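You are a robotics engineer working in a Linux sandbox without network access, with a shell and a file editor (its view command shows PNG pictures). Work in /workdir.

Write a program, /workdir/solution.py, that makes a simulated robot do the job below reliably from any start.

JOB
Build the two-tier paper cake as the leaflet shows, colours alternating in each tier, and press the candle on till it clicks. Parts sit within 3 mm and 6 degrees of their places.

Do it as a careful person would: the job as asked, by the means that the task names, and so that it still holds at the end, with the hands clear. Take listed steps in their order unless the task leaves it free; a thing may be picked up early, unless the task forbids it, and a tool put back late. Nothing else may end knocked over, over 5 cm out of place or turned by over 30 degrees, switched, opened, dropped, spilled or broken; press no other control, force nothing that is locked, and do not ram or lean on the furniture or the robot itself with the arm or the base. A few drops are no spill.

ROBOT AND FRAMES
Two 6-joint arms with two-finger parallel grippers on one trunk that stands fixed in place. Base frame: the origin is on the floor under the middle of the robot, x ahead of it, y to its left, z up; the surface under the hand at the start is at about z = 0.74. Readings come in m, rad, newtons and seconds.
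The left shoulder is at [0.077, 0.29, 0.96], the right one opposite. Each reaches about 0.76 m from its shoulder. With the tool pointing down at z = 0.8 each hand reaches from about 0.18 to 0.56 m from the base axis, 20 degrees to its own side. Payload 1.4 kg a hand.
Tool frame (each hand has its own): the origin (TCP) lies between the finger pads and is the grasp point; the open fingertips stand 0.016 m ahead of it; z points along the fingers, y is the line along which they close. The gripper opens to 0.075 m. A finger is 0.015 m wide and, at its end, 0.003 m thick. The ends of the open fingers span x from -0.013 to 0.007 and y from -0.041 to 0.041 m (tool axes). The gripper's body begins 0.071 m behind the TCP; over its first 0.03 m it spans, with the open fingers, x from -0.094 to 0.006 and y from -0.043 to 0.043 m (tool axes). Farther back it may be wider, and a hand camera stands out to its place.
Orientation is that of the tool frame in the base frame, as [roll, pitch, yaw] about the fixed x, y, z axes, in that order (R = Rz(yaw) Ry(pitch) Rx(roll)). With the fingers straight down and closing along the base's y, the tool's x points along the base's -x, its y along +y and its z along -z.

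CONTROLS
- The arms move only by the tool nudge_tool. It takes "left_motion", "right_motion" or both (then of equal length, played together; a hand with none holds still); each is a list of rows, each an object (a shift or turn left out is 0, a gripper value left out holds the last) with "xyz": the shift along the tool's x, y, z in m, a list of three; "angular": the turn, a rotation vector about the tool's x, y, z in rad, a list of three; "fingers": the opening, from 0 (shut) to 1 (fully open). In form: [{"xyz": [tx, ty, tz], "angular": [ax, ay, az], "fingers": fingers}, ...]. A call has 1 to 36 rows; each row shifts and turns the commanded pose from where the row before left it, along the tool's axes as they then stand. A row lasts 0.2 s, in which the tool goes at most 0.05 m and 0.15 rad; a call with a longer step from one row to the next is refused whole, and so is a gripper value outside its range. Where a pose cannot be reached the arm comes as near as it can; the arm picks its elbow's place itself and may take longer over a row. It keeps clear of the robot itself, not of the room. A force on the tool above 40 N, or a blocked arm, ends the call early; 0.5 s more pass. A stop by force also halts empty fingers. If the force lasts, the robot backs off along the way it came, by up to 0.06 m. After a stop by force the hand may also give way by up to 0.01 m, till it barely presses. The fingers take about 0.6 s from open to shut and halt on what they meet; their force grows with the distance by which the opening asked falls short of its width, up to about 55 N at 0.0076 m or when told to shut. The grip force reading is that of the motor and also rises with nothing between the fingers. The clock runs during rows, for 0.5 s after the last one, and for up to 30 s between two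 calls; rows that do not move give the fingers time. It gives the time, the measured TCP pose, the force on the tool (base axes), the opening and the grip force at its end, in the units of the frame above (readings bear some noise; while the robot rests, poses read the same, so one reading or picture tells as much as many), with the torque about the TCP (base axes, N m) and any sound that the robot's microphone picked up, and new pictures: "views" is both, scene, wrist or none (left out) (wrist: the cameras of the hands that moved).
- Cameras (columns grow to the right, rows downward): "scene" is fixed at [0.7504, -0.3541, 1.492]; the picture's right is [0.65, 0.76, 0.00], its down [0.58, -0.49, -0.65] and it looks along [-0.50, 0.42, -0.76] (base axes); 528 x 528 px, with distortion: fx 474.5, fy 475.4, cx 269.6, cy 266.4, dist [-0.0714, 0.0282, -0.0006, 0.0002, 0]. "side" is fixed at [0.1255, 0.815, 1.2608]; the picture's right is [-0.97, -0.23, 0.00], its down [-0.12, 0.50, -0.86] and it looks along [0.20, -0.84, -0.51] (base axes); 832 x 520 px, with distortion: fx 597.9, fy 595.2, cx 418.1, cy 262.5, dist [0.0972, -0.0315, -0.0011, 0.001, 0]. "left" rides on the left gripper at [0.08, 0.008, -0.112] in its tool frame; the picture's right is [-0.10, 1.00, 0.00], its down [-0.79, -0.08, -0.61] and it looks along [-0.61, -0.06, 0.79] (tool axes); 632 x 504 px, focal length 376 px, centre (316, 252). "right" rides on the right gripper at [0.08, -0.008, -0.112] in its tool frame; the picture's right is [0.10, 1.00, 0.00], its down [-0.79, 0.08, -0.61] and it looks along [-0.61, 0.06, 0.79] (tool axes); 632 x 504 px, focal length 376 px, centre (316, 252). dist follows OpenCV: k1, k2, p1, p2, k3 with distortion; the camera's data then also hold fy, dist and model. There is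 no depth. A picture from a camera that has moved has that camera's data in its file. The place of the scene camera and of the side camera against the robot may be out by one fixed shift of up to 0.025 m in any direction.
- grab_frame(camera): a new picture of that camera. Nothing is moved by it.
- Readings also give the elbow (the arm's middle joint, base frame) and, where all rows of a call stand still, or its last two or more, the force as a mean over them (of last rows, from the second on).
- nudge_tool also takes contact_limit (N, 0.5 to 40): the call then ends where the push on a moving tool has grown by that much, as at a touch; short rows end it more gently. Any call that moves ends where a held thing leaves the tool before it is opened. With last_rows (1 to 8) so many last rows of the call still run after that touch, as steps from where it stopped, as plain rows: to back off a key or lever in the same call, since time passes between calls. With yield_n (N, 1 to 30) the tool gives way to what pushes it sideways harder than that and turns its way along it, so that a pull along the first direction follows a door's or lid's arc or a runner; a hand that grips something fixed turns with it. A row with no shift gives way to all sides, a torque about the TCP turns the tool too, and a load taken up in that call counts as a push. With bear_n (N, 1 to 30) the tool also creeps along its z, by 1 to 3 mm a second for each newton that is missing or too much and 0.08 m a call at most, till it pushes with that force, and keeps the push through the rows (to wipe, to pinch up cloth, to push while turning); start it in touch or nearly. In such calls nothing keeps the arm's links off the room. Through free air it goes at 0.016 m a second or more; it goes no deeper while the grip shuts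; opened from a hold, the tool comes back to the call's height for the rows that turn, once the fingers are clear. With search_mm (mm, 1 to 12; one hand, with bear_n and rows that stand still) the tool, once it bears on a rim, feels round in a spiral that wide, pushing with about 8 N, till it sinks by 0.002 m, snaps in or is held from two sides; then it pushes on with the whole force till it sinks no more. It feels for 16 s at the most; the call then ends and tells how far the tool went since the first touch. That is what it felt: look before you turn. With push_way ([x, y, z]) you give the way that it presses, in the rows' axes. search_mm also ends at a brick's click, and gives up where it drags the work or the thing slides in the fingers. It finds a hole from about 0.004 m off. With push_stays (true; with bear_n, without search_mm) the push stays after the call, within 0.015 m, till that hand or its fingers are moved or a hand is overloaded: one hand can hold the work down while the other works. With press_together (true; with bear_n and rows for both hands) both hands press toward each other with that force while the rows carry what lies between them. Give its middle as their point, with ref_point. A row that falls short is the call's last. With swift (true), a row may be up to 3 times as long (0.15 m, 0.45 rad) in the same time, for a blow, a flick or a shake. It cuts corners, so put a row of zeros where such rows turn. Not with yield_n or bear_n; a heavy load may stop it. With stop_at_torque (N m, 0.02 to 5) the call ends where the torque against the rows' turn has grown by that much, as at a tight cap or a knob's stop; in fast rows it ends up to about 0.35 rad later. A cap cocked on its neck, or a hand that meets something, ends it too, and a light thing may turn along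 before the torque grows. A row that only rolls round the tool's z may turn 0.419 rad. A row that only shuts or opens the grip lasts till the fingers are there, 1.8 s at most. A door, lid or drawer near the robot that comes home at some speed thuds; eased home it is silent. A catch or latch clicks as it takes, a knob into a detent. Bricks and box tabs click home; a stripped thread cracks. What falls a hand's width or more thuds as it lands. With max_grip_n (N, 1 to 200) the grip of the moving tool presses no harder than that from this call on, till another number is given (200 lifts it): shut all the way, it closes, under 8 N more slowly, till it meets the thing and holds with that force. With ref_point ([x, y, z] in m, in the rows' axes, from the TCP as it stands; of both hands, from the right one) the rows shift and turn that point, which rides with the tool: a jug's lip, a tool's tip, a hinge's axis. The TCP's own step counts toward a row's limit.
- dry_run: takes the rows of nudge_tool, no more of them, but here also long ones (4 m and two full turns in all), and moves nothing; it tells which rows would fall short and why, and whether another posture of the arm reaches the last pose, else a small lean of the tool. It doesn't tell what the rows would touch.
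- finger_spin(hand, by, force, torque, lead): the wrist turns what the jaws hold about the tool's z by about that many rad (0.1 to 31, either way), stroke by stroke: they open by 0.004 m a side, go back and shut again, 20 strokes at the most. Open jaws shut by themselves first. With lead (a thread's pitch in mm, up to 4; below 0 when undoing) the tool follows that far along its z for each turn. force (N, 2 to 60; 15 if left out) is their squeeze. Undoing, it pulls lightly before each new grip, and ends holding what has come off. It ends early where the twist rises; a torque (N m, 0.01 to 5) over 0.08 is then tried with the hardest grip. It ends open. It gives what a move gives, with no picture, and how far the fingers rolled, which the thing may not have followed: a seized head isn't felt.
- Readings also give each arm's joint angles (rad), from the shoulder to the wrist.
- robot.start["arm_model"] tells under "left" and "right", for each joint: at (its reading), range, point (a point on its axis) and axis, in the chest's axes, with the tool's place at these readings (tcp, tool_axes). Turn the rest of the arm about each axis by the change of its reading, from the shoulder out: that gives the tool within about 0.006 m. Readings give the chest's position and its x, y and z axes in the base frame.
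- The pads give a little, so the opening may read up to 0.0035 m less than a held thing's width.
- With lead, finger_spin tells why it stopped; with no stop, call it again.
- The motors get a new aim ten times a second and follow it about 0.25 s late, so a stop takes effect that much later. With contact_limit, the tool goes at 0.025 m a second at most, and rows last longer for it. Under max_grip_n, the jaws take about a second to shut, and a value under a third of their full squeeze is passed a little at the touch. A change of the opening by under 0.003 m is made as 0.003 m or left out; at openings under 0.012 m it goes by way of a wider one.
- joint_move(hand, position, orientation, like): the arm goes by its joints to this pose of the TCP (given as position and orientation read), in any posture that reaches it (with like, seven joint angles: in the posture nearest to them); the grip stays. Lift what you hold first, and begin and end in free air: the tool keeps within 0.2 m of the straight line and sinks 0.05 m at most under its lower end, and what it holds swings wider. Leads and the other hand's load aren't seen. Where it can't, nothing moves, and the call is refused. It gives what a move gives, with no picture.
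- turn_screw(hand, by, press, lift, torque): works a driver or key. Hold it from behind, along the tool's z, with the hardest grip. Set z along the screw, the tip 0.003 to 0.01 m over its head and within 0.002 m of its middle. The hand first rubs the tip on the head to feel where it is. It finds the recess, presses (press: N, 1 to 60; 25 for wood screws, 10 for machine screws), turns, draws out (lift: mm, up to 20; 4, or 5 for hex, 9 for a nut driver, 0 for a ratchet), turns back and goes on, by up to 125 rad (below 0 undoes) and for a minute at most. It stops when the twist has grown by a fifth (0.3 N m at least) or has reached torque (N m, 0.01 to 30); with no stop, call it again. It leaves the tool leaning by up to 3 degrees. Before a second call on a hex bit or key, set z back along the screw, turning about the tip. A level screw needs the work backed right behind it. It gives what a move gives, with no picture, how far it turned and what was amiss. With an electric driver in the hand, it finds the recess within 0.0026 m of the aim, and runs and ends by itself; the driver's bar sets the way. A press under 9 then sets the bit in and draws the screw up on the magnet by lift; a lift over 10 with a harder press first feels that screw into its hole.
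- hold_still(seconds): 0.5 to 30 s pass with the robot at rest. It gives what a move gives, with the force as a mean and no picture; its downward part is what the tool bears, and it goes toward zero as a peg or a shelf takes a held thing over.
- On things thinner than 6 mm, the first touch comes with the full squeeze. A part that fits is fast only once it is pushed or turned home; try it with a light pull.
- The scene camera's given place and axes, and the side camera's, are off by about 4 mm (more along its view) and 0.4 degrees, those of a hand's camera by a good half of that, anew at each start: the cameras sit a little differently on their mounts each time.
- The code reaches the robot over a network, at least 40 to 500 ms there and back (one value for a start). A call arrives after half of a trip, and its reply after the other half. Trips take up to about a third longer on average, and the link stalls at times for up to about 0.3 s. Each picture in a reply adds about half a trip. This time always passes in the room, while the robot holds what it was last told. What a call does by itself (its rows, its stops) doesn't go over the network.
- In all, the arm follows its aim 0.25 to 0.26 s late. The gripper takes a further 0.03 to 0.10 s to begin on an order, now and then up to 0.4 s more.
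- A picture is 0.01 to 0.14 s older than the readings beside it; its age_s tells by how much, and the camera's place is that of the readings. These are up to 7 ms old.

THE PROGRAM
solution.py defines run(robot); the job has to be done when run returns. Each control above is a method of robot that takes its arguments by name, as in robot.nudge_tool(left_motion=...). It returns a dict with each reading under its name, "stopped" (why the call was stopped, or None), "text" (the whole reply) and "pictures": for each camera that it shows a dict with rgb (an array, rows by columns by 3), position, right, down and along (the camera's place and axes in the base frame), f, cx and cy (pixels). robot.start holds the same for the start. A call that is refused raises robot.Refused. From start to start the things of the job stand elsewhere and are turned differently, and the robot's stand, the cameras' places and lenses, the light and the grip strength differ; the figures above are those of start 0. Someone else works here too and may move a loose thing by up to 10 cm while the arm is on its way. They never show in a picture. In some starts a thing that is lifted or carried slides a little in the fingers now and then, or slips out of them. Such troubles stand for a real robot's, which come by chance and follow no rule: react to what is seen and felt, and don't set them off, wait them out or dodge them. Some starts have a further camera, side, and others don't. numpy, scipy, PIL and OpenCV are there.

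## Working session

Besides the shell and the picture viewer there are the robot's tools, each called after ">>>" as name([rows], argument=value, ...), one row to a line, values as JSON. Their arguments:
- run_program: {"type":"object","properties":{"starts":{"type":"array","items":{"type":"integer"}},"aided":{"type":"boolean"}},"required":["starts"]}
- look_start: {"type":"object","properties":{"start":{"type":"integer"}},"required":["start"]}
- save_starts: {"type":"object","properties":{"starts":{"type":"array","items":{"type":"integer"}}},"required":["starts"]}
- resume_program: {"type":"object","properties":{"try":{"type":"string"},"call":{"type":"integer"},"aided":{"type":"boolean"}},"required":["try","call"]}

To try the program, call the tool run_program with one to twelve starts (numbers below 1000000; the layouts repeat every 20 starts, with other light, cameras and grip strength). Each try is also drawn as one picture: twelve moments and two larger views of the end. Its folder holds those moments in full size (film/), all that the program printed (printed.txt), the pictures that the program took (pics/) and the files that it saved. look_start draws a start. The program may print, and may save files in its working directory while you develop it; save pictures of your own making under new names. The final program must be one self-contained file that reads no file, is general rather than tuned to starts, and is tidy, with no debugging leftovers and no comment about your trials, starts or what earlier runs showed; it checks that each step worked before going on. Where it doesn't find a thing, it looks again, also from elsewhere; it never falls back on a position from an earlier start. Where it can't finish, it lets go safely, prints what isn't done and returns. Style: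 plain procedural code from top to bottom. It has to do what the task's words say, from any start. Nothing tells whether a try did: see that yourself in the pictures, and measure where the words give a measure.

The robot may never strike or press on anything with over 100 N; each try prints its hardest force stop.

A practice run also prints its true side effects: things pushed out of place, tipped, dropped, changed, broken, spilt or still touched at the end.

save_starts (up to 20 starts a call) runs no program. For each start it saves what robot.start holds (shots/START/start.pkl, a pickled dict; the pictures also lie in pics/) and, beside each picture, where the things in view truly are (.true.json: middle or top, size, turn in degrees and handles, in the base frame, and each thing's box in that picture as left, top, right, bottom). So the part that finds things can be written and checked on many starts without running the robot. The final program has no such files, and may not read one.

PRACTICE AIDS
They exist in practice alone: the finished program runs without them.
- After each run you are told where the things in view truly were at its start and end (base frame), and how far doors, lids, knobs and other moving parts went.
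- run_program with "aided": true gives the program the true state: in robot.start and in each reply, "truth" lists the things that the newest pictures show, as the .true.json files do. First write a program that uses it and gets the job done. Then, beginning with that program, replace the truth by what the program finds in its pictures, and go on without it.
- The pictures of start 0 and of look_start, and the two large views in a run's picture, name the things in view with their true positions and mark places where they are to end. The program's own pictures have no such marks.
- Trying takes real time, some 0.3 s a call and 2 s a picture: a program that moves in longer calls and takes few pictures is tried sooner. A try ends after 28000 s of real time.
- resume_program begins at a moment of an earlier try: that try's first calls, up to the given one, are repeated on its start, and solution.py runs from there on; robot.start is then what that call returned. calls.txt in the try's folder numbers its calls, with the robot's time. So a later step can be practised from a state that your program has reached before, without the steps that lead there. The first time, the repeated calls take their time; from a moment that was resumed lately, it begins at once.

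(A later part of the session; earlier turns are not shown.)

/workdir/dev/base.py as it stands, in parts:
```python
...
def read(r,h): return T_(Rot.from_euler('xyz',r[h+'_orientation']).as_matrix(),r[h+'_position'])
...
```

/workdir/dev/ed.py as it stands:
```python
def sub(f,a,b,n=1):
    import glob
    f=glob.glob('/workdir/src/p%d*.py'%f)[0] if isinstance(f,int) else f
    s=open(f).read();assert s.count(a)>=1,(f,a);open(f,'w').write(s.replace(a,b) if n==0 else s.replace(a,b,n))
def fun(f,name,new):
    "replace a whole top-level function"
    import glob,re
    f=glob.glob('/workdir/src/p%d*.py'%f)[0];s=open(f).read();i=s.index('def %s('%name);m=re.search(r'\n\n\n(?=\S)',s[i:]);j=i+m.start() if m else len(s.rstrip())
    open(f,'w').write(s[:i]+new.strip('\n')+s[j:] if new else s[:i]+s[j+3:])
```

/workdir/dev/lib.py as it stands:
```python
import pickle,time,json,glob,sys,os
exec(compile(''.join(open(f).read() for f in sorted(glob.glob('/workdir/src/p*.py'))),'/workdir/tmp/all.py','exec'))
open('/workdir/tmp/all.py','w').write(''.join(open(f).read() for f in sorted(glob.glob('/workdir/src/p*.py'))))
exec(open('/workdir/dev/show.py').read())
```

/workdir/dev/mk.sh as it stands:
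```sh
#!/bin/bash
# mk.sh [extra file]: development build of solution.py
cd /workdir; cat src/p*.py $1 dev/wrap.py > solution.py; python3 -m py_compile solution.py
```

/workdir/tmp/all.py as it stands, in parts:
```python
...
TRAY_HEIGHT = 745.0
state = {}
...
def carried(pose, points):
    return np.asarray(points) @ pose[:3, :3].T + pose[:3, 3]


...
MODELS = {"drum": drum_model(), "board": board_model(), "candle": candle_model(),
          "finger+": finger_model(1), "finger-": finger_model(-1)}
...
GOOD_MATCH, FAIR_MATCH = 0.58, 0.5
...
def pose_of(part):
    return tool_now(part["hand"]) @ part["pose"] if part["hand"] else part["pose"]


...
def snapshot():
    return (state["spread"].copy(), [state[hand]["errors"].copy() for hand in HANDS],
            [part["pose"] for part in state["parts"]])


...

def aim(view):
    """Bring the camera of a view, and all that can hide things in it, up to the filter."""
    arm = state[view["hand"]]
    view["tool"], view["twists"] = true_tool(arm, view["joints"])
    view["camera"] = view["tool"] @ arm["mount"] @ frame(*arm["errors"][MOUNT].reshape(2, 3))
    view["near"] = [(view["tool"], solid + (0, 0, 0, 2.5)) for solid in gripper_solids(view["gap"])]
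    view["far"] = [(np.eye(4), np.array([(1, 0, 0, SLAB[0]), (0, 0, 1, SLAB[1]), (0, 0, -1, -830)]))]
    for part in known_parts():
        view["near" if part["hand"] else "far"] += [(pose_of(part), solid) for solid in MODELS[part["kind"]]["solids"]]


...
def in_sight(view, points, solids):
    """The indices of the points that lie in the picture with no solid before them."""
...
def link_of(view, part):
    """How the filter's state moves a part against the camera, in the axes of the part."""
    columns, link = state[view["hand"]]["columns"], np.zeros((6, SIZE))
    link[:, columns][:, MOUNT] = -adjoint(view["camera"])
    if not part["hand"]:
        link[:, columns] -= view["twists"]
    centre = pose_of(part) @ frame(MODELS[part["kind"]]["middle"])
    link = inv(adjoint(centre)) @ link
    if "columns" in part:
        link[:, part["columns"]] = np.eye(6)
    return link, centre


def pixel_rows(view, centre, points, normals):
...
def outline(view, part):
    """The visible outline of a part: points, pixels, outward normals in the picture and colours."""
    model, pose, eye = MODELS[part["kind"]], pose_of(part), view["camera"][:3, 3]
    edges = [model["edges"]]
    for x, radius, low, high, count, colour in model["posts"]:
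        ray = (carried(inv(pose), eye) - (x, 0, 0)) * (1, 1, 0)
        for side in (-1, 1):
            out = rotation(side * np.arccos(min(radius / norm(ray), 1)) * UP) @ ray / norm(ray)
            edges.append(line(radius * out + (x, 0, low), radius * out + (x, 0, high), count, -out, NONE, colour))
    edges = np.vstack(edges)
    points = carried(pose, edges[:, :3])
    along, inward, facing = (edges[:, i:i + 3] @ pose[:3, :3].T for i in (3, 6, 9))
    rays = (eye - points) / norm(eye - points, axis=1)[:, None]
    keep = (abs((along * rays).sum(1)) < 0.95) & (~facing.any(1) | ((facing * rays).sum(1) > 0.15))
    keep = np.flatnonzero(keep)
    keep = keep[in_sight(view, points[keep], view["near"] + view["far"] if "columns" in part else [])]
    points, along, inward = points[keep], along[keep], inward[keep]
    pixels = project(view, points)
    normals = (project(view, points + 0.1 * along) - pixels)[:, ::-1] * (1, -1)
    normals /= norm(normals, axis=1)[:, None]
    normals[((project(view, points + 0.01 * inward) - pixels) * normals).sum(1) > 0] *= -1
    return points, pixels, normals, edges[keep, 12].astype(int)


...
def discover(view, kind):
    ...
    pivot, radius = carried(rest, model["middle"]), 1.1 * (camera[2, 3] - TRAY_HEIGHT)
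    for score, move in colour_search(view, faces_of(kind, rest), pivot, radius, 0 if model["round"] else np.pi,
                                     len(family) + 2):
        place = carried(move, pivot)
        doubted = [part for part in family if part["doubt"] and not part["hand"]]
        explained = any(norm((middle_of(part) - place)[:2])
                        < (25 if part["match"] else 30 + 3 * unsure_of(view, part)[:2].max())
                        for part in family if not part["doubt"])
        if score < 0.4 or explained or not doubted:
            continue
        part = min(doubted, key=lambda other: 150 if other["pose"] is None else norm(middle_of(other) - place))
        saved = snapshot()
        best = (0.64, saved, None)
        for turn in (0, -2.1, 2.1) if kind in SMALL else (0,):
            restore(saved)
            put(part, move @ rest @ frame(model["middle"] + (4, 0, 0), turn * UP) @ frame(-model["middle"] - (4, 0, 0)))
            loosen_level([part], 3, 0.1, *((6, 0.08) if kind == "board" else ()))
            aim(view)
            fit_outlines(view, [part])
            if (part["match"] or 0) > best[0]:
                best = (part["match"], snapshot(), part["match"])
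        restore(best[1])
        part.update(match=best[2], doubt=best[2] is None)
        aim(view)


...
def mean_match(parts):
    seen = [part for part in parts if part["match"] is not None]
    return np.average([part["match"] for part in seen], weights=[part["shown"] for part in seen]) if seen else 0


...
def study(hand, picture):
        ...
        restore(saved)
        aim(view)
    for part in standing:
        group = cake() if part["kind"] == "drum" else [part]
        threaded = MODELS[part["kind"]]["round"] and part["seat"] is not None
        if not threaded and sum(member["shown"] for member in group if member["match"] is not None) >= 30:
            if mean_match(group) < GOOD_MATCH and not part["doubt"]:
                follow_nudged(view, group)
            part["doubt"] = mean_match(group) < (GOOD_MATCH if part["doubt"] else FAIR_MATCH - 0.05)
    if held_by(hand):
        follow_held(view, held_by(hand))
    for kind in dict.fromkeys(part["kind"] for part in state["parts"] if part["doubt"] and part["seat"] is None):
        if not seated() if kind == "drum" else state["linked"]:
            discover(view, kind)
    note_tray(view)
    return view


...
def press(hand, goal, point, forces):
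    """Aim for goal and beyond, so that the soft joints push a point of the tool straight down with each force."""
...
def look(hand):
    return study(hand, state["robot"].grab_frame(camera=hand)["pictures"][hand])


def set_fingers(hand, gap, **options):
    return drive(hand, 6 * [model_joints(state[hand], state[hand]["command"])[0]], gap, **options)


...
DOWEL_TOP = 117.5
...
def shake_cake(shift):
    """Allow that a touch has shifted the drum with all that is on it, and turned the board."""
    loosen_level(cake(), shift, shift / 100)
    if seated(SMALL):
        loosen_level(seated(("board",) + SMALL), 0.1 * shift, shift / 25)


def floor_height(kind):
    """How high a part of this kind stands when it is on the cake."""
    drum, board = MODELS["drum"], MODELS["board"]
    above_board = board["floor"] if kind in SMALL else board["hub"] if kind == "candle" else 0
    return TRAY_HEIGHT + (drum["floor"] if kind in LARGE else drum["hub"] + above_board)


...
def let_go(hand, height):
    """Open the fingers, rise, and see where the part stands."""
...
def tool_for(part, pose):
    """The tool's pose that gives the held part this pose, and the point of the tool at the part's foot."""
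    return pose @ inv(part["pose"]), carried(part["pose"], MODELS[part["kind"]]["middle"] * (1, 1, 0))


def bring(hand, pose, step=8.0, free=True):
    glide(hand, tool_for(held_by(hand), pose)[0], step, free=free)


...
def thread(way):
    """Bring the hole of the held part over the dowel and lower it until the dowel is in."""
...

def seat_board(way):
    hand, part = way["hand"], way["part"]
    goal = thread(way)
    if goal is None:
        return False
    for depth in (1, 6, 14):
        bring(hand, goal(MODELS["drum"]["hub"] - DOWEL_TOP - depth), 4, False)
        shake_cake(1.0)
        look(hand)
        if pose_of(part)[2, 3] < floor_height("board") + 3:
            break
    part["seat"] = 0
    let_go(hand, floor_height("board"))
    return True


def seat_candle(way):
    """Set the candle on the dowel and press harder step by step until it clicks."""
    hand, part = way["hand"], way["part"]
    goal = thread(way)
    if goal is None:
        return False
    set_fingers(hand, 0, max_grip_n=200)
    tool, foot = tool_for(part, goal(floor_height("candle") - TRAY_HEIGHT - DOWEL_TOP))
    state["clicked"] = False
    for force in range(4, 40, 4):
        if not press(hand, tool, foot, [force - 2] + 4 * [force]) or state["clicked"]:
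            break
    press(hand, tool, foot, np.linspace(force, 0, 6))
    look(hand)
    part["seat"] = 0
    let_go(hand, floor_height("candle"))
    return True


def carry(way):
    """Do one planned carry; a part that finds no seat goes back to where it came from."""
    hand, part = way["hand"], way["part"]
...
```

```bash
cd /workdir && cat dev/t_map.py dev/z.py dev/m.py dev/replay.py dev/t_moved.py dev/x2.py
```

```text
# t_map.py run n... : whole map against the start's truth, after look n
exec(open('/workdir/dev/lib.py').read())
r=sys.argv[1];L=pickle.load(open(f'/workdir/runs/{r}/log.pkl','rb'));S=pickle.load(open(f'/workdir/runs/{r}/states.pkl','rb'))
B=truth_start(int(r.split('start')[1])%20)
for n in map(int,sys.argv[2:]):
    k=min(k for k in S if isinstance(k,int) and k>n);state.clear();state.update(pickle.loads(S[k]));out=''
    for i,p in enumerate(state['parts']):
        if p['pose'] is None or p['kind']=='candle': continue
        m=MODELS[p['kind']]['middle'];e=min((middle_of(p)-carried(T,m) for kk,T,_ in B if kk==p['kind']),key=norm);out+='%d:%s '%(i,e.round().astype(int))
    print(n,out);print('   ',[(state[h]['errors'][STAND][:3].round(),np.degrees(state[h]['errors'][OFFSET]).round(1)) for h in HANDS])
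# z.py run:n:part[:pre] ... zoom on a part with the outline before (pre) or after the look
exec(open('/workdir/dev/lib.py').read())
ims=[];C={}
for a in sys.argv[1:]:
    r,n,i,*pre=a.split(':');n=int(n);i=int(i)
    if r not in C: C[r]=pickle.load(open(f'/workdir/runs/{r}/log.pkl','rb')),pickle.load(open(f'/workdir/runs/{r}/states.pkl','rb'))
    L,S=C[r];state.clear();state.update(pickle.loads(S[n]));hand=L[n][1]['camera'];pic=L[n][2]['pictures'][hand];pic={**pic,'rgb':cv2.imdecode(pic['rgb'],1)}
    v=make_view(hand,pic) if pre else study(hand,pic)
    p=state['parts'][i];px=project(v,carried(pose_of(p),MODELS[p['kind']]['edges'][:,:3]));c=(px.max(0)+px.min(0))/2;h=max((px.max(0)-px.min(0)).max()/2+12,40);k=330/h
    M=np.array([[k,0,330-k*c[0]],[0,k,330-k*c[1]]]);im=cv2.warpAffine(np.ascontiguousarray(pic['rgb'][:,:,::-1]),M,(660,660),flags=cv2.INTER_CUBIC)
    im=(255*(im/255.)**.75).astype(np.uint8)
    for q in known_parts():
        if q['hand'] in(None,hand):
            _,px,_,col=outline(v,q)
            for u,cc in zip(px,col): cv2.circle(im,tuple(int(x) for x in np.rint((M@[*u,1])*16)),24,(0,255,0) if cc else (255,120,0),-1,cv2.LINE_AA,4)
    cv2.putText(im,a+' %.2f'%(p['match'] or 0),(5,20),0,.6,(0,0,255),2);ims.append(im)
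while len(ims)%2: ims.append(ims[0]*0)
cv2.imwrite('/workdir/tmp/m.png',np.vstack([np.hstack(ims[i:i+2]) for i in range(0,len(ims),2)]))
import sys,cv2,numpy as np,glob
# m.py run n1 n2 ... : montage of overlays
r=sys.argv[1];ims=[]
for n in sys.argv[2:]:
    im=cv2.imread(f'/workdir/runs/{r}/v{int(n):04d}.jpg')[:800,130:1134]
    im=cv2.resize(im,None,fx=.66,fy=.66,interpolation=cv2.INTER_AREA);cv2.putText(im,n,(5,20),0,.7,(0,0,255),2);ims.append(im)
c=2 if len(ims)<5 else 3
while len(ims)%c: ims.append(ims[0]*0)
cv2.imwrite('/workdir/tmp/m.png',np.vstack([np.hstack(ims[i:i+c]) for i in range(0,len(ims),c)]))
# replay the pictures of a run through the present filter
exec(open('/workdir/dev/lib.py').read())
CEN={'pink':(48.6,0,27),'brown':(48.6,0,27),'yellow':(31.8,0,23),'white':(31.8,0,23),'board':(0,0,25.5),'drum':(0,0,59),'candle':(0,0,33)}
def replay(r,each,stop=9999):
    L=pickle.load(open(f'/workdir/runs/{r}/log.pkl','rb'));S=pickle.load(open(f'/workdir/runs/{r}/states.pkl','rb'));state.clear();start_filter(L[0][2]);state['phase']=0
    for n,(name,kw,rep) in enumerate(L[:stop]):
        if name=='nudge_tool':
            h='left' if 'left_motion' in kw else 'right';f=kw[h+'_motion'][0].get('fingers');p=held_by(h)
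            if f==0 and not p:
                T=tool_now(h);p=min(known_parts(),key=lambda p:norm(carried(p['pose'],MODELS[p['kind']].get('grip',(999,0,0)))-carried(T,(0,0,12))));attach(h,p,inv(T)@p['pose'])
            elif f and p:
                on=norm((middle_of(p)-middle_of(only('drum')))[:2])<70
                for m in seated(LARGE if p['kind'] in LARGE else SMALL) if on else []: loosen_level([m],.6,.01)
                p['seat']=0 if on else None;detach(p,floor_height(p['kind']) if on else TRAY_HEIGHT)
            elif p and rep[h+'_finger_gap']<.008: detach(p,TRAY_HEIGHT);p['doubt']=True
        if name not in('grab_frame','dry_run'): state['reply']=rep
        for h in HANDS:
            if h in rep['pictures']:
                if held_by(h): shake_cake(.5)
                pic=rep['pictures'][h];pic={**pic,'rgb':cv2.imdecode(pic['rgb'],1)};v=study(h,pic);each(n,h,v,pic,rep,L)
def errors(rep,L):
    T=rep['truth'];D=[t for t in L[0][2]['truth']+T if 'drum' in t['name']][-1];E={}
    if only('drum')['pose'] is None: return E
    d0=carried(only('drum')['pose'],CEN['drum']);d1=np.array(D['centre'])*1e3
    for i,p in enumerate(state['parts']):
        C=[t for t in T if p['kind'] in t['name']]
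        if p['match'] is None or not C or (norm(middle_of(p)-d0)>130 and not p['hand']): continue
        c=carried(pose_of(p),CEN[p['kind']])-d0+d1;t=min(C,key=lambda t:norm(np.array(t['centre'])*1e3-c))
        E[i]=np.r_[c-np.array(t['centre'])*1e3,tilt(pose_of(p))/DEGREE,t['tilt'],p['match'],bool(p['hand'])]
    return E
if __name__=='__main__' and sys.argv[0].endswith('replay.py'):
    V=[];R={};last=[None]
    def each(n,h,v,pic,rep,L):
        E=errors(rep,L);p=held_by(h)
        V.append((n,h,pic,pickle.dumps({k:x for k,x in state.items()})))
        for i,e in E.items(): R.setdefault((state['parts'][i]['kind'],int(e[6])),[]).append(e)
        if p:
            i=[q is p for q in state['parts']].index(True)
            if i in E:
                if i!=last[0]: print('\n%d n%d'%(i,n),end=' ')
                last[0]=i;print((tool_now(h)[:3,:3].T@E[i][:3]).round().astype(int),'%.0f/%d m%.0f'%(E[i][3],E[i][4],100*E[i][5]),end=' ')
    replay(sys.argv[1],each);print()
    for k,e in sorted(R.items()): e=np.array(e);print(k,len(e),'mean',e[:,:3].mean(0).round(1),'sd',e[:,:3].std(0).round(1),'max',abs(e[:,:3]).max().round(1),'match',np.percentile(e[:,5],[0,10,50]))
    pickle.dump(V,open(f'/workdir/tmp/V_{sys.argv[1]}.pkl','wb'))
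# t_moved.py runs: jumps of things in the truth while no hand holds them
import pickle,sys,glob,numpy as np
for d in sum((sorted(glob.glob('/workdir/runs/%s*'%a)) for a in sys.argv[1:]),[]):
    L=pickle.load(open(d+'/log.pkl','rb'));seen=[(t['name'],np.array(t['centre']),t['yaw']) for f in glob.glob('/workdir/shots/%d/pics/*.true.json'%(int(d.split('start')[1])%20)) for t in __import__('json').load(open(f))['things']]
    for n,(name,kw,rep) in enumerate(L):
        for t in rep.get('truth') or []:
            c=np.array(t['centre']);old=[(np.linalg.norm(c-p),p,y) for m,p,y in seen if m==t['name']];o=min(old,key=lambda o:o[0]) if old else (1,None,0)
            if o[0]>.004:
                seen.append((t['name'],c,t['yaw']))
                if (c[2]<.7795 and 'wedge' in t['name']) or 'drum' in t['name'] or (c[2]<.79 and 'board' in t['name']) or t['tilt']>12: print(d.split('/')[-1],n,t['name'],(c*1e3).round(),'yaw',t['yaw'],'tilt',t['tilt'],'from',o[1],o[2])
def run(robot):
    state.update(pickle.loads(pickle.load(open('/workdir/runs/009_start10/states.pkl','rb'))[484]));state['robot']=robot
    h='right';part=held_by(h);look(h)
    def rep(t=''): P(t,'z',(pose_of(part)[:3,3]-seat_pose('candle',0)[:3,3]).round(1),'tilt %.1f'%(tilt(pose_of(part))/DEGREE),'%.1f'%gap_now(h),state['reply'][h+'_wrist_force'],loud=True)
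    def goal(z): return frame(carried(only('drum')['pose'],DOWEL_TOP*UP)+z*UP,heading(pose_of(part))*UP)
    bring(h,goal(5));hold_at(h,goal(3),0.4,1);rep()
    def snap(name,hand):
        p=robot.grab_frame(camera=hand)['pictures'][hand];cv2.imwrite(name+'.png',p['rgb'][:,:,::-1]);study(hand,p)
    D=only('drum')['pose'][:3,3]
    for i,(dx,dy,z,yaw,lean) in enumerate([(-20,130,850,-1.5,0.75),(0,115,835,-1.57,0.85)]):
        travel('left',tool_pose((D[0]+dx,D[1]+dy+90,z+30),yaw,lean));glide('left',tool_pose((D[0]+dx,D[1]+dy,z),yaw,lean));snap('side%d'%i,'left')
    glide('left',tool_pose((D[0],D[1]+250,900),-1.57,0.6));park('left')
    set_fingers(h,0,max_grip_n=200);rep()
    down=tool_now(h)[:3,:3].T@-UP
    r=state['reply']=robot.nudge_tool(right_motion=8*[{}],bear_n=15,search_mm=4,push_way=down.tolist())
    print([l for l in r['text'].split('\n') if not l.startswith(('left','right_','right j','chest','time'))]);rep()
    look(h);rep()
    anchor(h);rep();look(h)
    let_go(h);rep()
    travel(h,tool_pose((470,0,900),0,0.35));snap('leaf0',h)
    travel(h,tool_pose((470,-80,900),0,0.35));snap('leaf1',h)
```

```bash
cd /workdir && OMP_NUM_THREADS=1 python3 dev/z.py 017_start0:26:13 017_start0:28:14 017_start0:123:14 017_start0:246:13
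```

```text
(no output)
```

View /workdir/tmp/m.png

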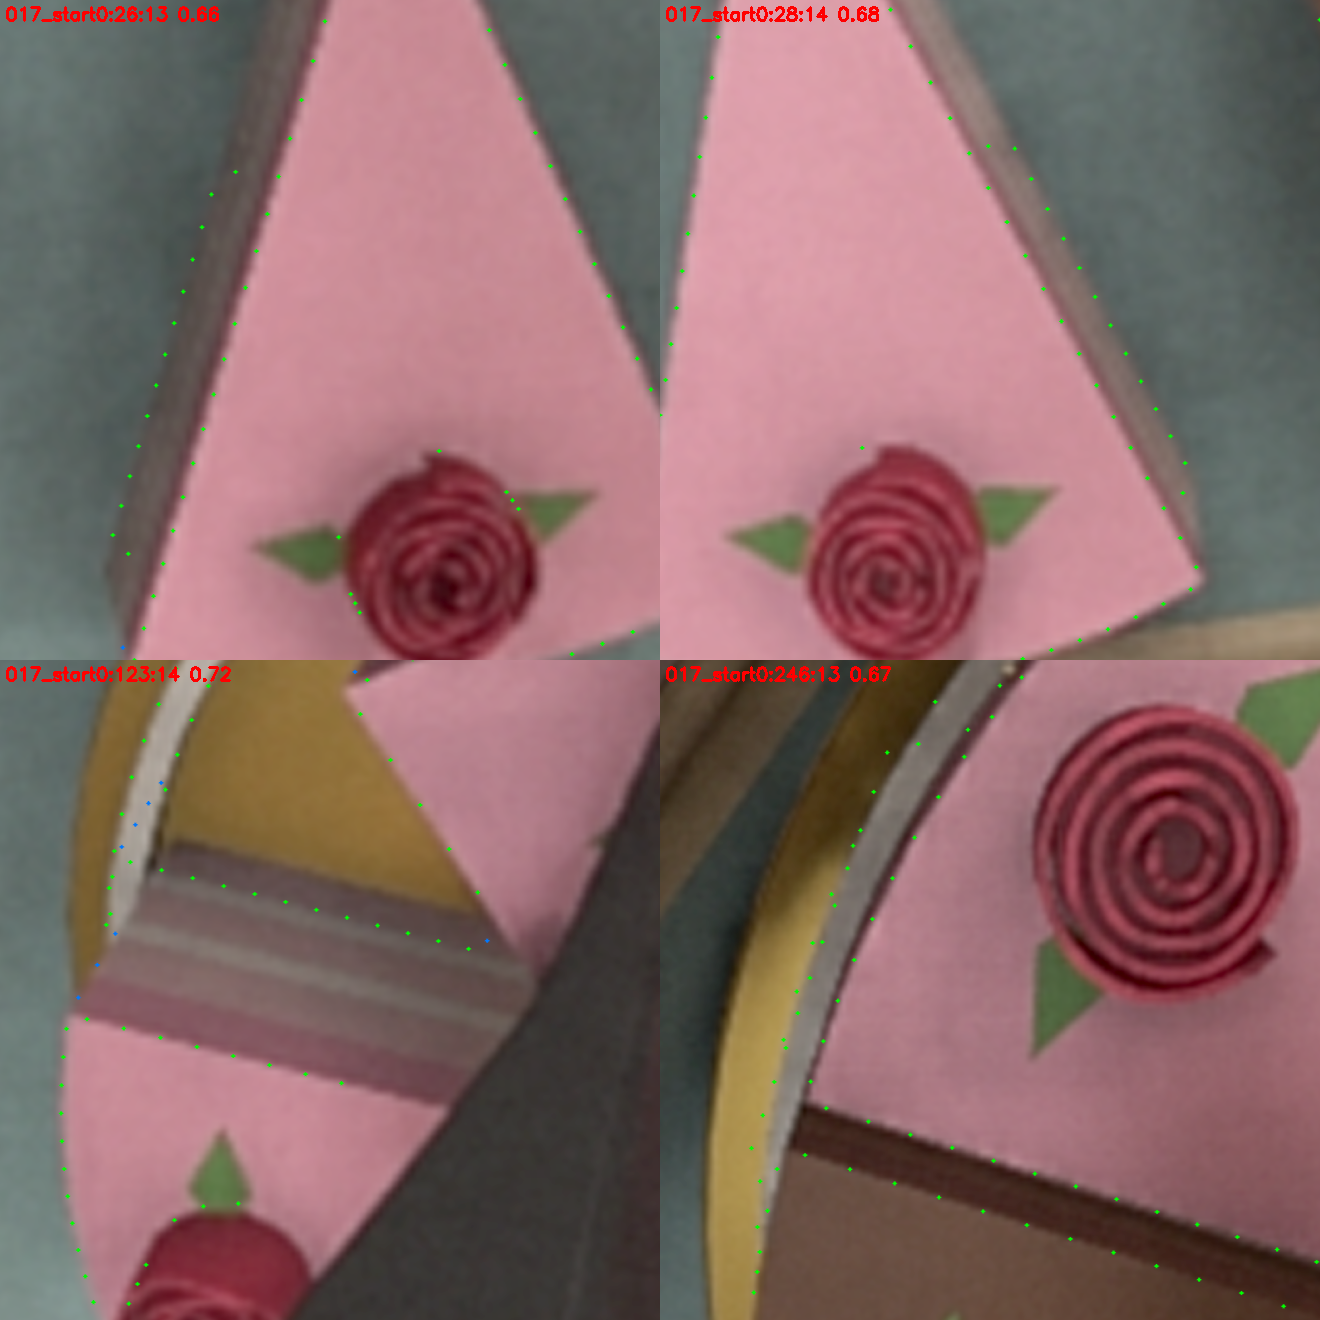

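```bash
cd /workdir && for r in 017_start13 017_start8 017_start12; do grep -n -A60 "PLAN.*candle" runs/$r/trace.txt | tail -16 | cut -c1-200; done; grep -h -B3 -A4 "left the tool" runs/01[4-7]*/trace.txt | cut -c1-250 | head -60
```

```text
459- 548 1032.4 glide z890 [ 0.2 -0.  -1.5 -0.4  0.1 -0.1] F [-0.1, 0.4, -0.9] gap 14.3
460- 549 1032.4 look right 5:0.64 7:0.48 9:0.67 10:0.66 11:0.70 12:0.70 13:0.78 14:0.78 15:0.65 16:0.51 held [10.4  0.1 22.3] [  37.6 -142.   -10.8]
461- 553 1038.6 settle True 4 [ 0.1 -0.3 -1.2 -0.3  0.4  0. ]
462- 554 1038.6 look right 5:0.65 7:0.45? 9:0.69 10:0.65 11:0.69 12:0.70 13:0.80 14:0.78 15:0.64 16:0.49 held [10.4  0.1 22.2] [  37.6 -142.   -10.8]
463- 555 1041.8 glide z878 [ 0.3  0.3  0.9  0.  -0.1  0. ] F [-0.3, -0.7, 0.4] gap 14.3
464- 556 1041.8 look right 5:0.64 7:0.43? 9:0.57 10:0.67 11:0.69 12:0.66 13:0.78 14:0.76 15:0.65 16:0.52 held [10.5  0.1 22.1] [  37.6 -141.9  -10.8]
465- 560 1047.4 !! nudge_tool None ['heard: snap']
466- 562 1050.7 look right 3:0.80 5:0.63 7:0.46? 9:0.56 10:0.68 11:0.69 12:0.67 13:0.77 14:0.75 15:0.63 16:0.56 held [10.5  0.1 22.1] [  37.6 -141.9  -10.8]
467- 564 1055.9 glide z938 [ 0.5 -0.2 -2.7 -0.1  0.1  0.1] F [-0.6, -0.6, -0.5] gap 28.8
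468- 565 1055.9 look right 1:0.72 2:0.73 5:0.59 9:0.32 10:0.61 11:0.74 13:0.78 15:0.61 16:0.72 
469- 565 1055.9 SEATED 1:1.2/0.6 2:1.3/0.5 3:1.1/0.2 4:2.0/1.8 5:0.5/0.8 6:0.8/1.3 7:1.0/0.4 8:1.5/0.6 9:0.6/0.1 10:0.6/0.4 11:0.7/0.1 12:1.0/0.5 13:1.6/0.2 14:0.7/1.6 15:0.6/0.0 16:0.4/0.0 misfits []
470- 567 1062.8 travel right [ 250. -440.  960.] [-2.4  0.2  0.9 -0.   0.4  0.3] q [-0.49  0.01  1.9   1.28  1.57 -0.44]
471- 569 1068.6 travel left [413.  68. 930.] [-0.2 -0.6 -0.5 -0.4  0.4 -0.4] q [0.54 0.7  1.05 1.24 1.56 0.21]
472- 570 1068.6 look left 0:0.83 2:0.81 3:0.80 4:0.76 5:0.71 6:0.76 8:0.78 9:0.74 10:0.72 11:0.78 12:0.76 13:0.63 14:0.81 15:0.62 16:0.73 
473- 570 1068.6 SEATED 1:1.2/0.6 2:1.2/0.5 3:1.1/0.2 4:2.0/1.8 5:0.5/0.8 6:0.8/1.3 7:1.0/0.4 8:1.5/0.7 9:0.6/0.1 10:0.6/0.3 11:0.7/0.1 12:1.0/0.4 13:1.6/0.2 14:0.7/1.6 15:0.6/0.1 16:0.4/0.0 misfits []
474- 572 1074.9 travel left [250. 490. 960.] [ 0.2  1.5  1.2  0.5 -0.1 -0.3] q [-0.67  0.2   1.67  1.21  1.57 -0.67]
425- 489  853.9 settle False 7 [-0.3 -1.1  1.3  0.3 -0.  -0.4]
426- 490  853.9 look left 1:0.78 2:0.73 3:0.73 4:0.76 6:0.66 8:0.66 9:0.83 10:0.75 11:0.74 12:0.81 13:0.75 14:0.77 16:0.85 held [ 0.2 -0.  21.6] [  68.4 -166.1   -0.5]
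427- 497  864.2 settle False 7 [ 1.8 -1.4  0.8 -0.  -0.5 -0.1]
428- 498  864.2 look left 1:0.78 2:0.73 3:0.75 4:0.78 6:0.65 8:0.67 9:0.82 10:0.76 11:0.77 12:0.78 13:0.75 14:0.78 16:0.85 held [ 0.2 -0.  21.6] [  68.4 -166.    -0.4]
429- 505  874.5 settle False 7 [-0.  -0.7  1.2  0.4 -0.2 -0.4]
430- 506  877.1 glide z875 [ 0.1 -0.9  0.3  0.1 -0.1 -0.2] F [-0.1, 0.2, -0.7] gap 14.6
431- 507  877.1 look left 1:0.80 2:0.75 3:0.73 4:0.77 6:0.65 8:0.67 9:0.81 10:0.74 11:0.73 12:0.81 13:0.73 14:0.78 16:0.85 held [ 0.1 -0.  21.6] [  68.4 -166.    -0.4]
432- 511  882.6 !! nudge_tool None ['heard: snap']
433- 513  886.0 look left 1:0.78 2:0.71 3:0.70 4:0.74 6:0.64 8:0.68 9:0.78 10:0.75 11:0.74 12:0.79 13:0.73 14:0.78 16:0.85 held [ 0.1 -0.  21.6] [  68.4 -166.    -0.5]
434- 515  891.2 glide z934 [-0.2 -0.2  1.   0.  -0.1 -0.1] F [-0.7, -0.4, -0.5] gap 28.8
435- 516  891.2 look left 1:0.76 2:0.77 4:0.81 5:0.61 6:0.67 8:0.64 9:0.72 10:0.73 11:0.78 12:0.80 13:0.80 14:0.81 15:0.72 16:0.70 
436- 516  891.2 SEATED 1:0.6/0.6 2:0.6/1.0 3:0.4/0.3 4:0.6/0.9 5:0.2/1.5 6:1.0/0.5 7:0.7/0.7 8:0.6/0.7 9:0.2/0.1 10:0.5/0.3 11:0.3/1.1 12:0.8/0.9 13:0.6/1.1 14:1.8/0.7 15:0.9/0.1 16:0.3/0.0 misfits []
437- 517  893.3 travel left [277. 132. 936.] [-0.2 -0.5  0.7  0.   0.   0. ] q [0.56 0.36 1.6  1.31 1.55 0.17]
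438- 518  893.3 look left 0:0.46 1:0.73 2:0.76 3:0.72 4:0.78 5:0.71 6:0.69 7:0.58 8:0.65 9:0.72 10:0.79 11:0.76 12:0.80 13:0.77 14:0.83 15:0.78 16:0.75 
439- 518  893.3 SEATED 1:0.6/0.6 2:0.6/1.0 3:0.4/0.3 4:0.6/0.9 5:0.1/1.5 6:1.0/0.5 7:0.7/0.6 8:0.6/0.7 9:0.2/0.1 10:0.4/0.2 11:0.3/1.1 12:0.8/0.9 13:0.6/1.1 14:1.8/0.7 15:0.9/0.1 16:0.3/0.0 misfits []
440- 520  898.7 travel left [250. 490. 960.] [-1.6  2.5  1.8  0.1 -0.1 -0.1] q [-0.67  0.13  1.77  1.27  1.59 -0.7 ]
417- 497  951.5 settle True 1 [-0.   0.4 -0.3 -0.  -0.  -0.2]
418- 498  951.5 look left 4:0.82 6:0.68 8:0.65 9:0.74 10:0.68 11:0.77 12:0.71 13:0.73 14:0.65 15:0.80 16:0.54 held [ 9.1  0.1 20.8] [ -19.3 -145.6    5.9]
419- 505  962.4 settle False 7 [ 0.8  0.6  0.5 -0.4  0.  -0.2]
420- 506  962.4 look left 4:0.83 6:0.68 8:0.64 9:0.73 10:0.70 11:0.77 12:0.70 13:0.70 14:0.70 15:0.81 16:0.56 held [ 9.2  0.1 20.7] [ -19.3 -145.5    5.9]
421- 508  966.1 settle True 2 [ 0.  -0.4  0.6 -0.5  0.  -0.3]
422- 509  968.8 glide z876 [-0.3 -1.   0.4 -0.1  0.3 -0.3] F [-1.1, 0.1, 0.0] gap 14.4
423- 510  968.8 look left 4:0.81 6:0.69 8:0.69 9:0.73 10:0.72 11:0.77 12:0.71 13:0.78 14:0.67 15:0.78 16:0.57 held [ 9.3  0.1 20.6] [ -19.2 -145.4    5.9]
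424- 513  973.2 !! nudge_tool None ['heard: snap']
425- 515  976.8 look left 2:0.81 4:0.80 6:0.71 8:0.68 9:0.67 10:0.69 11:0.75 12:0.69 13:0.76 14:0.64 15:0.78 16:0.55 held [ 9.3  0.1 20.6] [ -19.2 -145.4    5.9]
426- 517  982.2 glide z936 [-0.6 -0.1 -1.3 -0.2 -0.4  0. ] F [0.1, 0.9, -0.5] gap 28.8
427- 518  982.2 look left 4:0.77 9:0.44 10:0.71 12:0.74 13:0.68 14:0.82 15:0.77 16:0.73 
428- 518  982.2 SEATED 1:0.4/1.0 2:1.7/0.3 3:1.2/0.3 4:1.1/0.5 5:0.9/0.4 6:0.8/0.4 7:1.1/0.5 8:0.8/0.2 9:0.3/0.1 10:0.4/1.6 11:0.6/0.7 12:1.2/0.5 13:0.5/0.1 14:0.4/1.1 15:0.6/0.4 16:0.1/0.0 misfits []
429- 519  986.6 travel left [407.  95. 934.] [ 0.5 -1.2  1.5 -0.  -0.4  0.1] q [0.5  0.8  0.89 1.47 1.57 0.2 ]
430- 520  986.6 look left 0:0.78 2:0.79 3:0.83 4:0.73 5:0.67 6:0.75 7:0.64 8:0.72 9:0.69 10:0.71 11:0.79 12:0.76 13:0.69 14:0.78 15:0.82 16:0.77 
431- 520  986.6 SEATED 1:0.4/1.0 2:1.7/0.3 3:1.2/0.3 4:1.1/0.5 5:0.9/0.4 6:0.8/0.4 7:1.1/0.5 8:0.8/0.2 9:0.3/0.1 10:0.4/1.6 11:0.6/0.7 12:1.2/0.4 13:0.4/0.1 14:0.4/1.1 15:0.6/0.4 16:0.1/0.0 misfits []
432- 522  992.7 travel left [250. 490. 960.] [ 0.8 -0.7 -1.8  0.2 -0.3 -0.2] q [-0.65  0.14  1.77  1.26  1.57 -0.65]
 140  280.5 settle True 2 [-0.   0.3  1.1 -0.5 -0.4  0.3]
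 142  285.4 glide z824 [-1.8 -1.1 -2.3 -0.1  0.7 -0.1] F [1.7, 0.0, -0.5] gap 19.1
 142  285.4 PICK True gap 19.1 13.4
 143  285.4 !! nudge_tool stopped in row 6 (left hand): the held thing left the tool; the commanded pose is now the measured one ['stopped in row 6 (left hand): the held thing left the tool; the commanded pose is now the measured one']
 146  292.9 glide z935 [ 0.8  0.5 -0.6 -0.  -0.   0.1] F [1.0, -0.4, 0.4] gap 34.0
 147  292.9 look left 0:0.81 4:0.83 5:0.78 6:0.81 
 147  292.9 SEATED 1:0.4/0.8 2:0.9/1.5 3:0.2/0.1 4:1.3/0.5 misfits []
 148  292.9 PLAN left brown#5 seat 135 lean 0 spin 180 cost 0.01 cpu 2.0
--
 154  304.9 settle True 0 [-0.2  0.6 -0.6  0.1  0.2  0.3]
 156  310.1 glide z822 [-0.1  0.7  0.2 -0.  -0.4  0.1] F [-0.9, 0.4, -0.5] gap 19.3
 156  310.1 PICK True gap 19.3 6.8
 157  310.1 !! nudge_tool stopped in row 7 (left hand): the held thing left the tool; the commanded pose is now the measured one ['stopped in row 7 (left hand): the held thing left the tool; the commanded pose is now the measured one']
 160  318.1 glide z934 [-0.6  0.2  0.7  0.1 -0.2  0.1] F [-0.3, -0.1, -0.5] gap 34.0
 161  318.1 look left 0:0.81 1:0.82 2:0.82 3:0.79 4:0.83 5:0.75 6:0.79 16:0.71 
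 161  318.1 SEATED 1:0.3/0.7 2:0.9/1.6 3:0.1/0.2 4:1.2/0.5 misfits []
 162  318.1 PLAN left brown#7 seat 315 lean 0 spin 30 cost 0.01 cpu 2.2
--
  54  124.1 settle True 0 [ 0.  -0.8 -0.3 -0.1  0.2 -0.1]
  56  129.1 glide z823 [-0.  -0.1  1.3 -0.  -0.1 -0. ] F [-0.8, -0.3, 0.1] gap 18.9
  56  129.1 PICK True gap 18.9 11.8
  57  129.1 !! nudge_tool stopped in row 8 (left hand): the held thing left the tool; the commanded pose is now the measured one ['stopped in row 8 (left hand): the held thing left the tool; the commanded pose is now the measured one']
  60  136.7 glide z974 [-0.5 -0.4  1.   0.1 -0.1 -0.1] F [0.4, -0.3, 0.0] gap 34.0
  61  136.7 look left 1:0.82 3:0.84 5:0.81 6:0.81 7:0.65 
  61  136.7 SEATED 2:0.1/0.0 misfits []
  62  136.7 PLAN left pink#4 seat 270 lean 0 spin 45 cost 0.02 cpu 1.7
--
 188  363.1 settle True 0 [ 0.   0.2  0.5  0.1  0.1 -0.2]
 190  368.3 glide z824 [-1.7 -0.2 -1.5  0.1  0.4  0.1] F [0.1, -0.2, -0.7] gap 18.7
 190  368.3 PICK True gap 18.7 9.8
 191  368.3 !! nudge_tool stopped in row 8 (left hand): the held thing left the tool; the commanded pose is now the measured one ['stopped in row 8 (left hand): the held thing left the tool; the commanded pose is now the measured one']
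 194  375.5 glide z924 [ 0.4  0.1  1.1  0.   0.  -0. ] F [1.9, 0.2, 0.3] gap 34.0
 195  375.5 look left 6:0.79 
 195  375.5 SEATED 1:0.8/0.3 2:0.6/0.6 3:0.3/0.1 4:0.4/0.5 5:0.9/0.0 7:0.8/0.4 misfits []
 196  375.5 PLAN left brown#6 seat 135 lean 0 spin 135 cost 0.53 cpu 1.0
--
 101  177.0 glide z804 [-1.6 -0.2 -0.5 -0.  -0.   0.3] F [-2.4, 0.7, -0.7] gap 34.9
 102  177.0 look left 0:0.83 4:0.77 6:0.83 8:0.80 14:0.06? 
 103  178.9 settle True 1 [ 0.2 -0.5 -1.  -0.2 -0.5  0.5]
 105  181.7 !! nudge_tool stopped in row 7 (left hand): the held thing left the tool; the commanded pose is now the measured one ['stopped in row 7 (left hand): the held thing left the tool; the commanded pose is now the measured one']
 108  188.6 glide z874 [ 0.5 -0.5  0.6 -0.  -0.2 -0. ] F [0.1, -0.7, 0.4] gap 34.0
 109  188.6 look left 0:0.82 3:0.85 4:0.81 5:0.81 6:0.83 8:0.78 12:0.73 13:0.66 
 109  188.6 SEATED 1:0.5/0.1 2:0.4/0.7 misfits []
 111  188.6 PLAN left pink#3 seat 180 lean -9 spin 180 cost 1.10 cpu 1.3
```

```bash
cd /workdir && cp -r src tmp/src_v2 && cat > tmp/e1.py <<'EOF'
exec(open('/workdir/dev/ed.py').read())
sub(4,'''def aim(view):''','''def solids_of(part):
    return [(pose_of(part), solid) for solid in MODELS[part["kind"]]["solids"]]


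def aim(view):''')
sub(4,'''        view["near" if part["hand"] else "far"] += [(pose_of(part), solid) for solid in MODELS[part["kind"]]["solids"]]
''','''        if part["seat"] is not None or not part["doubt"]:
            view["near" if part["hand"] else "far"] += solids_of(part)
''')
sub(4,'''    keep = keep[in_sight(view, points[keep], view["near"] + view["far"] if "columns" in part else [])]
''','''    if "columns" in part:
        keep = keep[in_sight(view, points[keep], view["near"] + view["far"] + part["doubt"] * solids_of(part))]
    else:
        keep = keep[in_sight(view, points[keep], [])]
''')
sub(4,'''        if score < 0.4 or explained or not doubted:
            continue
''','''        faces = carried(move @ rest, model["faces"][model["faces"][:, 3] > 0, :3])
        hidden = len(in_sight(view, faces, view["near"] + view["far"])) < 0.7 * len(faces)
        if score < 0.4 or explained or hidden or not doubted:
            continue
''')
sub(4,'''            if (part["match"] or 0) > best[0]:
                best = (part["match"], snapshot(), part["match"])''','''            if part["shown"] >= 30 and part["match"] > best[0]:
                best = (part["match"], snapshot(), part["match"])''')
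sub(4,'''            part["doubt"] = mean_match(group) < (GOOD_MATCH if part["doubt"] else FAIR_MATCH - 0.05)
''','''            part["doubt"] = bool(mean_match(group) < (GOOD_MATCH if part["doubt"] else FAIR_MATCH - 0.05))
''')
fun(7,'seat_board','''
def seat_board(way):
    """Thread the board on the dowel and let it down onto the lower tier."""
    hand, part = way["hand"], way["part"]
    goal = thread(way)
    if goal is None:
        return False
    for depth, slack in ((1, 3), (6, 3), (14, 5)):
        bring(hand, goal(MODELS["drum"]["hub"] - DOWEL_TOP - depth), 4, False)
        shake_cake(1.0)
        look(hand)
        if pose_of(part)[2, 3] < floor_height("board") + slack:
            part["seat"] = 0
            let_go(hand, floor_height("board"))
            return True
    bring(hand, goal(20), 4, False)
    return False
''')
fun(7,'seat_candle','''
def seat_candle(way):
    """Set the candle on the dowel and press harder step by step until it clicks."""
    hand, part = way["hand"], way["part"]
    goal = thread(way)
    if goal is None:
        return False
    set_fingers(hand, 0, max_grip_n=200)
    tool, foot = tool_for(part, goal(floor_height("candle") - TRAY_HEIGHT - DOWEL_TOP))
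    for force in range(4, 40, 4):
        if state["clicked"] or not press(hand, tool, foot, [force - 2] + 4 * [force]):
            break
    press(hand, tool, foot, np.linspace(force, 0, 6))
    look(hand)
    if not state["clicked"] and pose_of(part)[2, 3] > floor_height("candle") + 1.5:
        bring(hand, goal(20), 4, False)
        return False
    part["seat"] = 0
    let_go(hand, floor_height("candle"))
    return True
''')
EOF
python3 tmp/e1.py && bash dev/mk.sh && grep -n "heard" runs/01[4-7]*/trace.txt | cut -c1-150; grep -n '"clicked"' src/*
```

```text
runs/014_start10/trace.txt:401: 479  953.9 !! nudge_tool None ['heard: snap']
runs/014_start4/trace.txt:447: 485  937.5 !! nudge_tool None ['heard: snap']
runs/015_start1/trace.txt:447: 530 1102.0 !! nudge_tool None ['heard: snap']
runs/015_start19/trace.txt:438: 527 1041.6 !! nudge_tool None ['heard: snap']
runs/015_start2/trace.txt:409: 482  998.5 !! nudge_tool None ['heard: snap']
runs/015_start3/trace.txt:428: 479  894.0 !! nudge_tool None ['heard: snap']
runs/017_start12/trace.txt:424: 513  973.2 !! nudge_tool None ['heard: snap']
runs/017_start13/trace.txt:465: 560 1047.4 !! nudge_tool None ['heard: snap']
runs/017_start14/trace.txt:456: 565 1244.9 !! nudge_tool None ['heard: snap']
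runs/017_start16/trace.txt:421: 458  829.2 !! nudge_tool None ['heard: snap']
runs/017_start8/trace.txt:432: 511  882.6 !! nudge_tool None ['heard: snap']
src/p5_motion.py:48:        state["clicked"] |= "snap" in reply["text"] or "click" in reply["text"]
src/p7_job.py:318:        if state["clicked"] or not press(hand, tool, foot, [force - 2] + 4 * [force]):
src/p7_job.py:322:    if not state["clicked"] and pose_of(part)[2, 3] > floor_height("candle") + 1.5:
```

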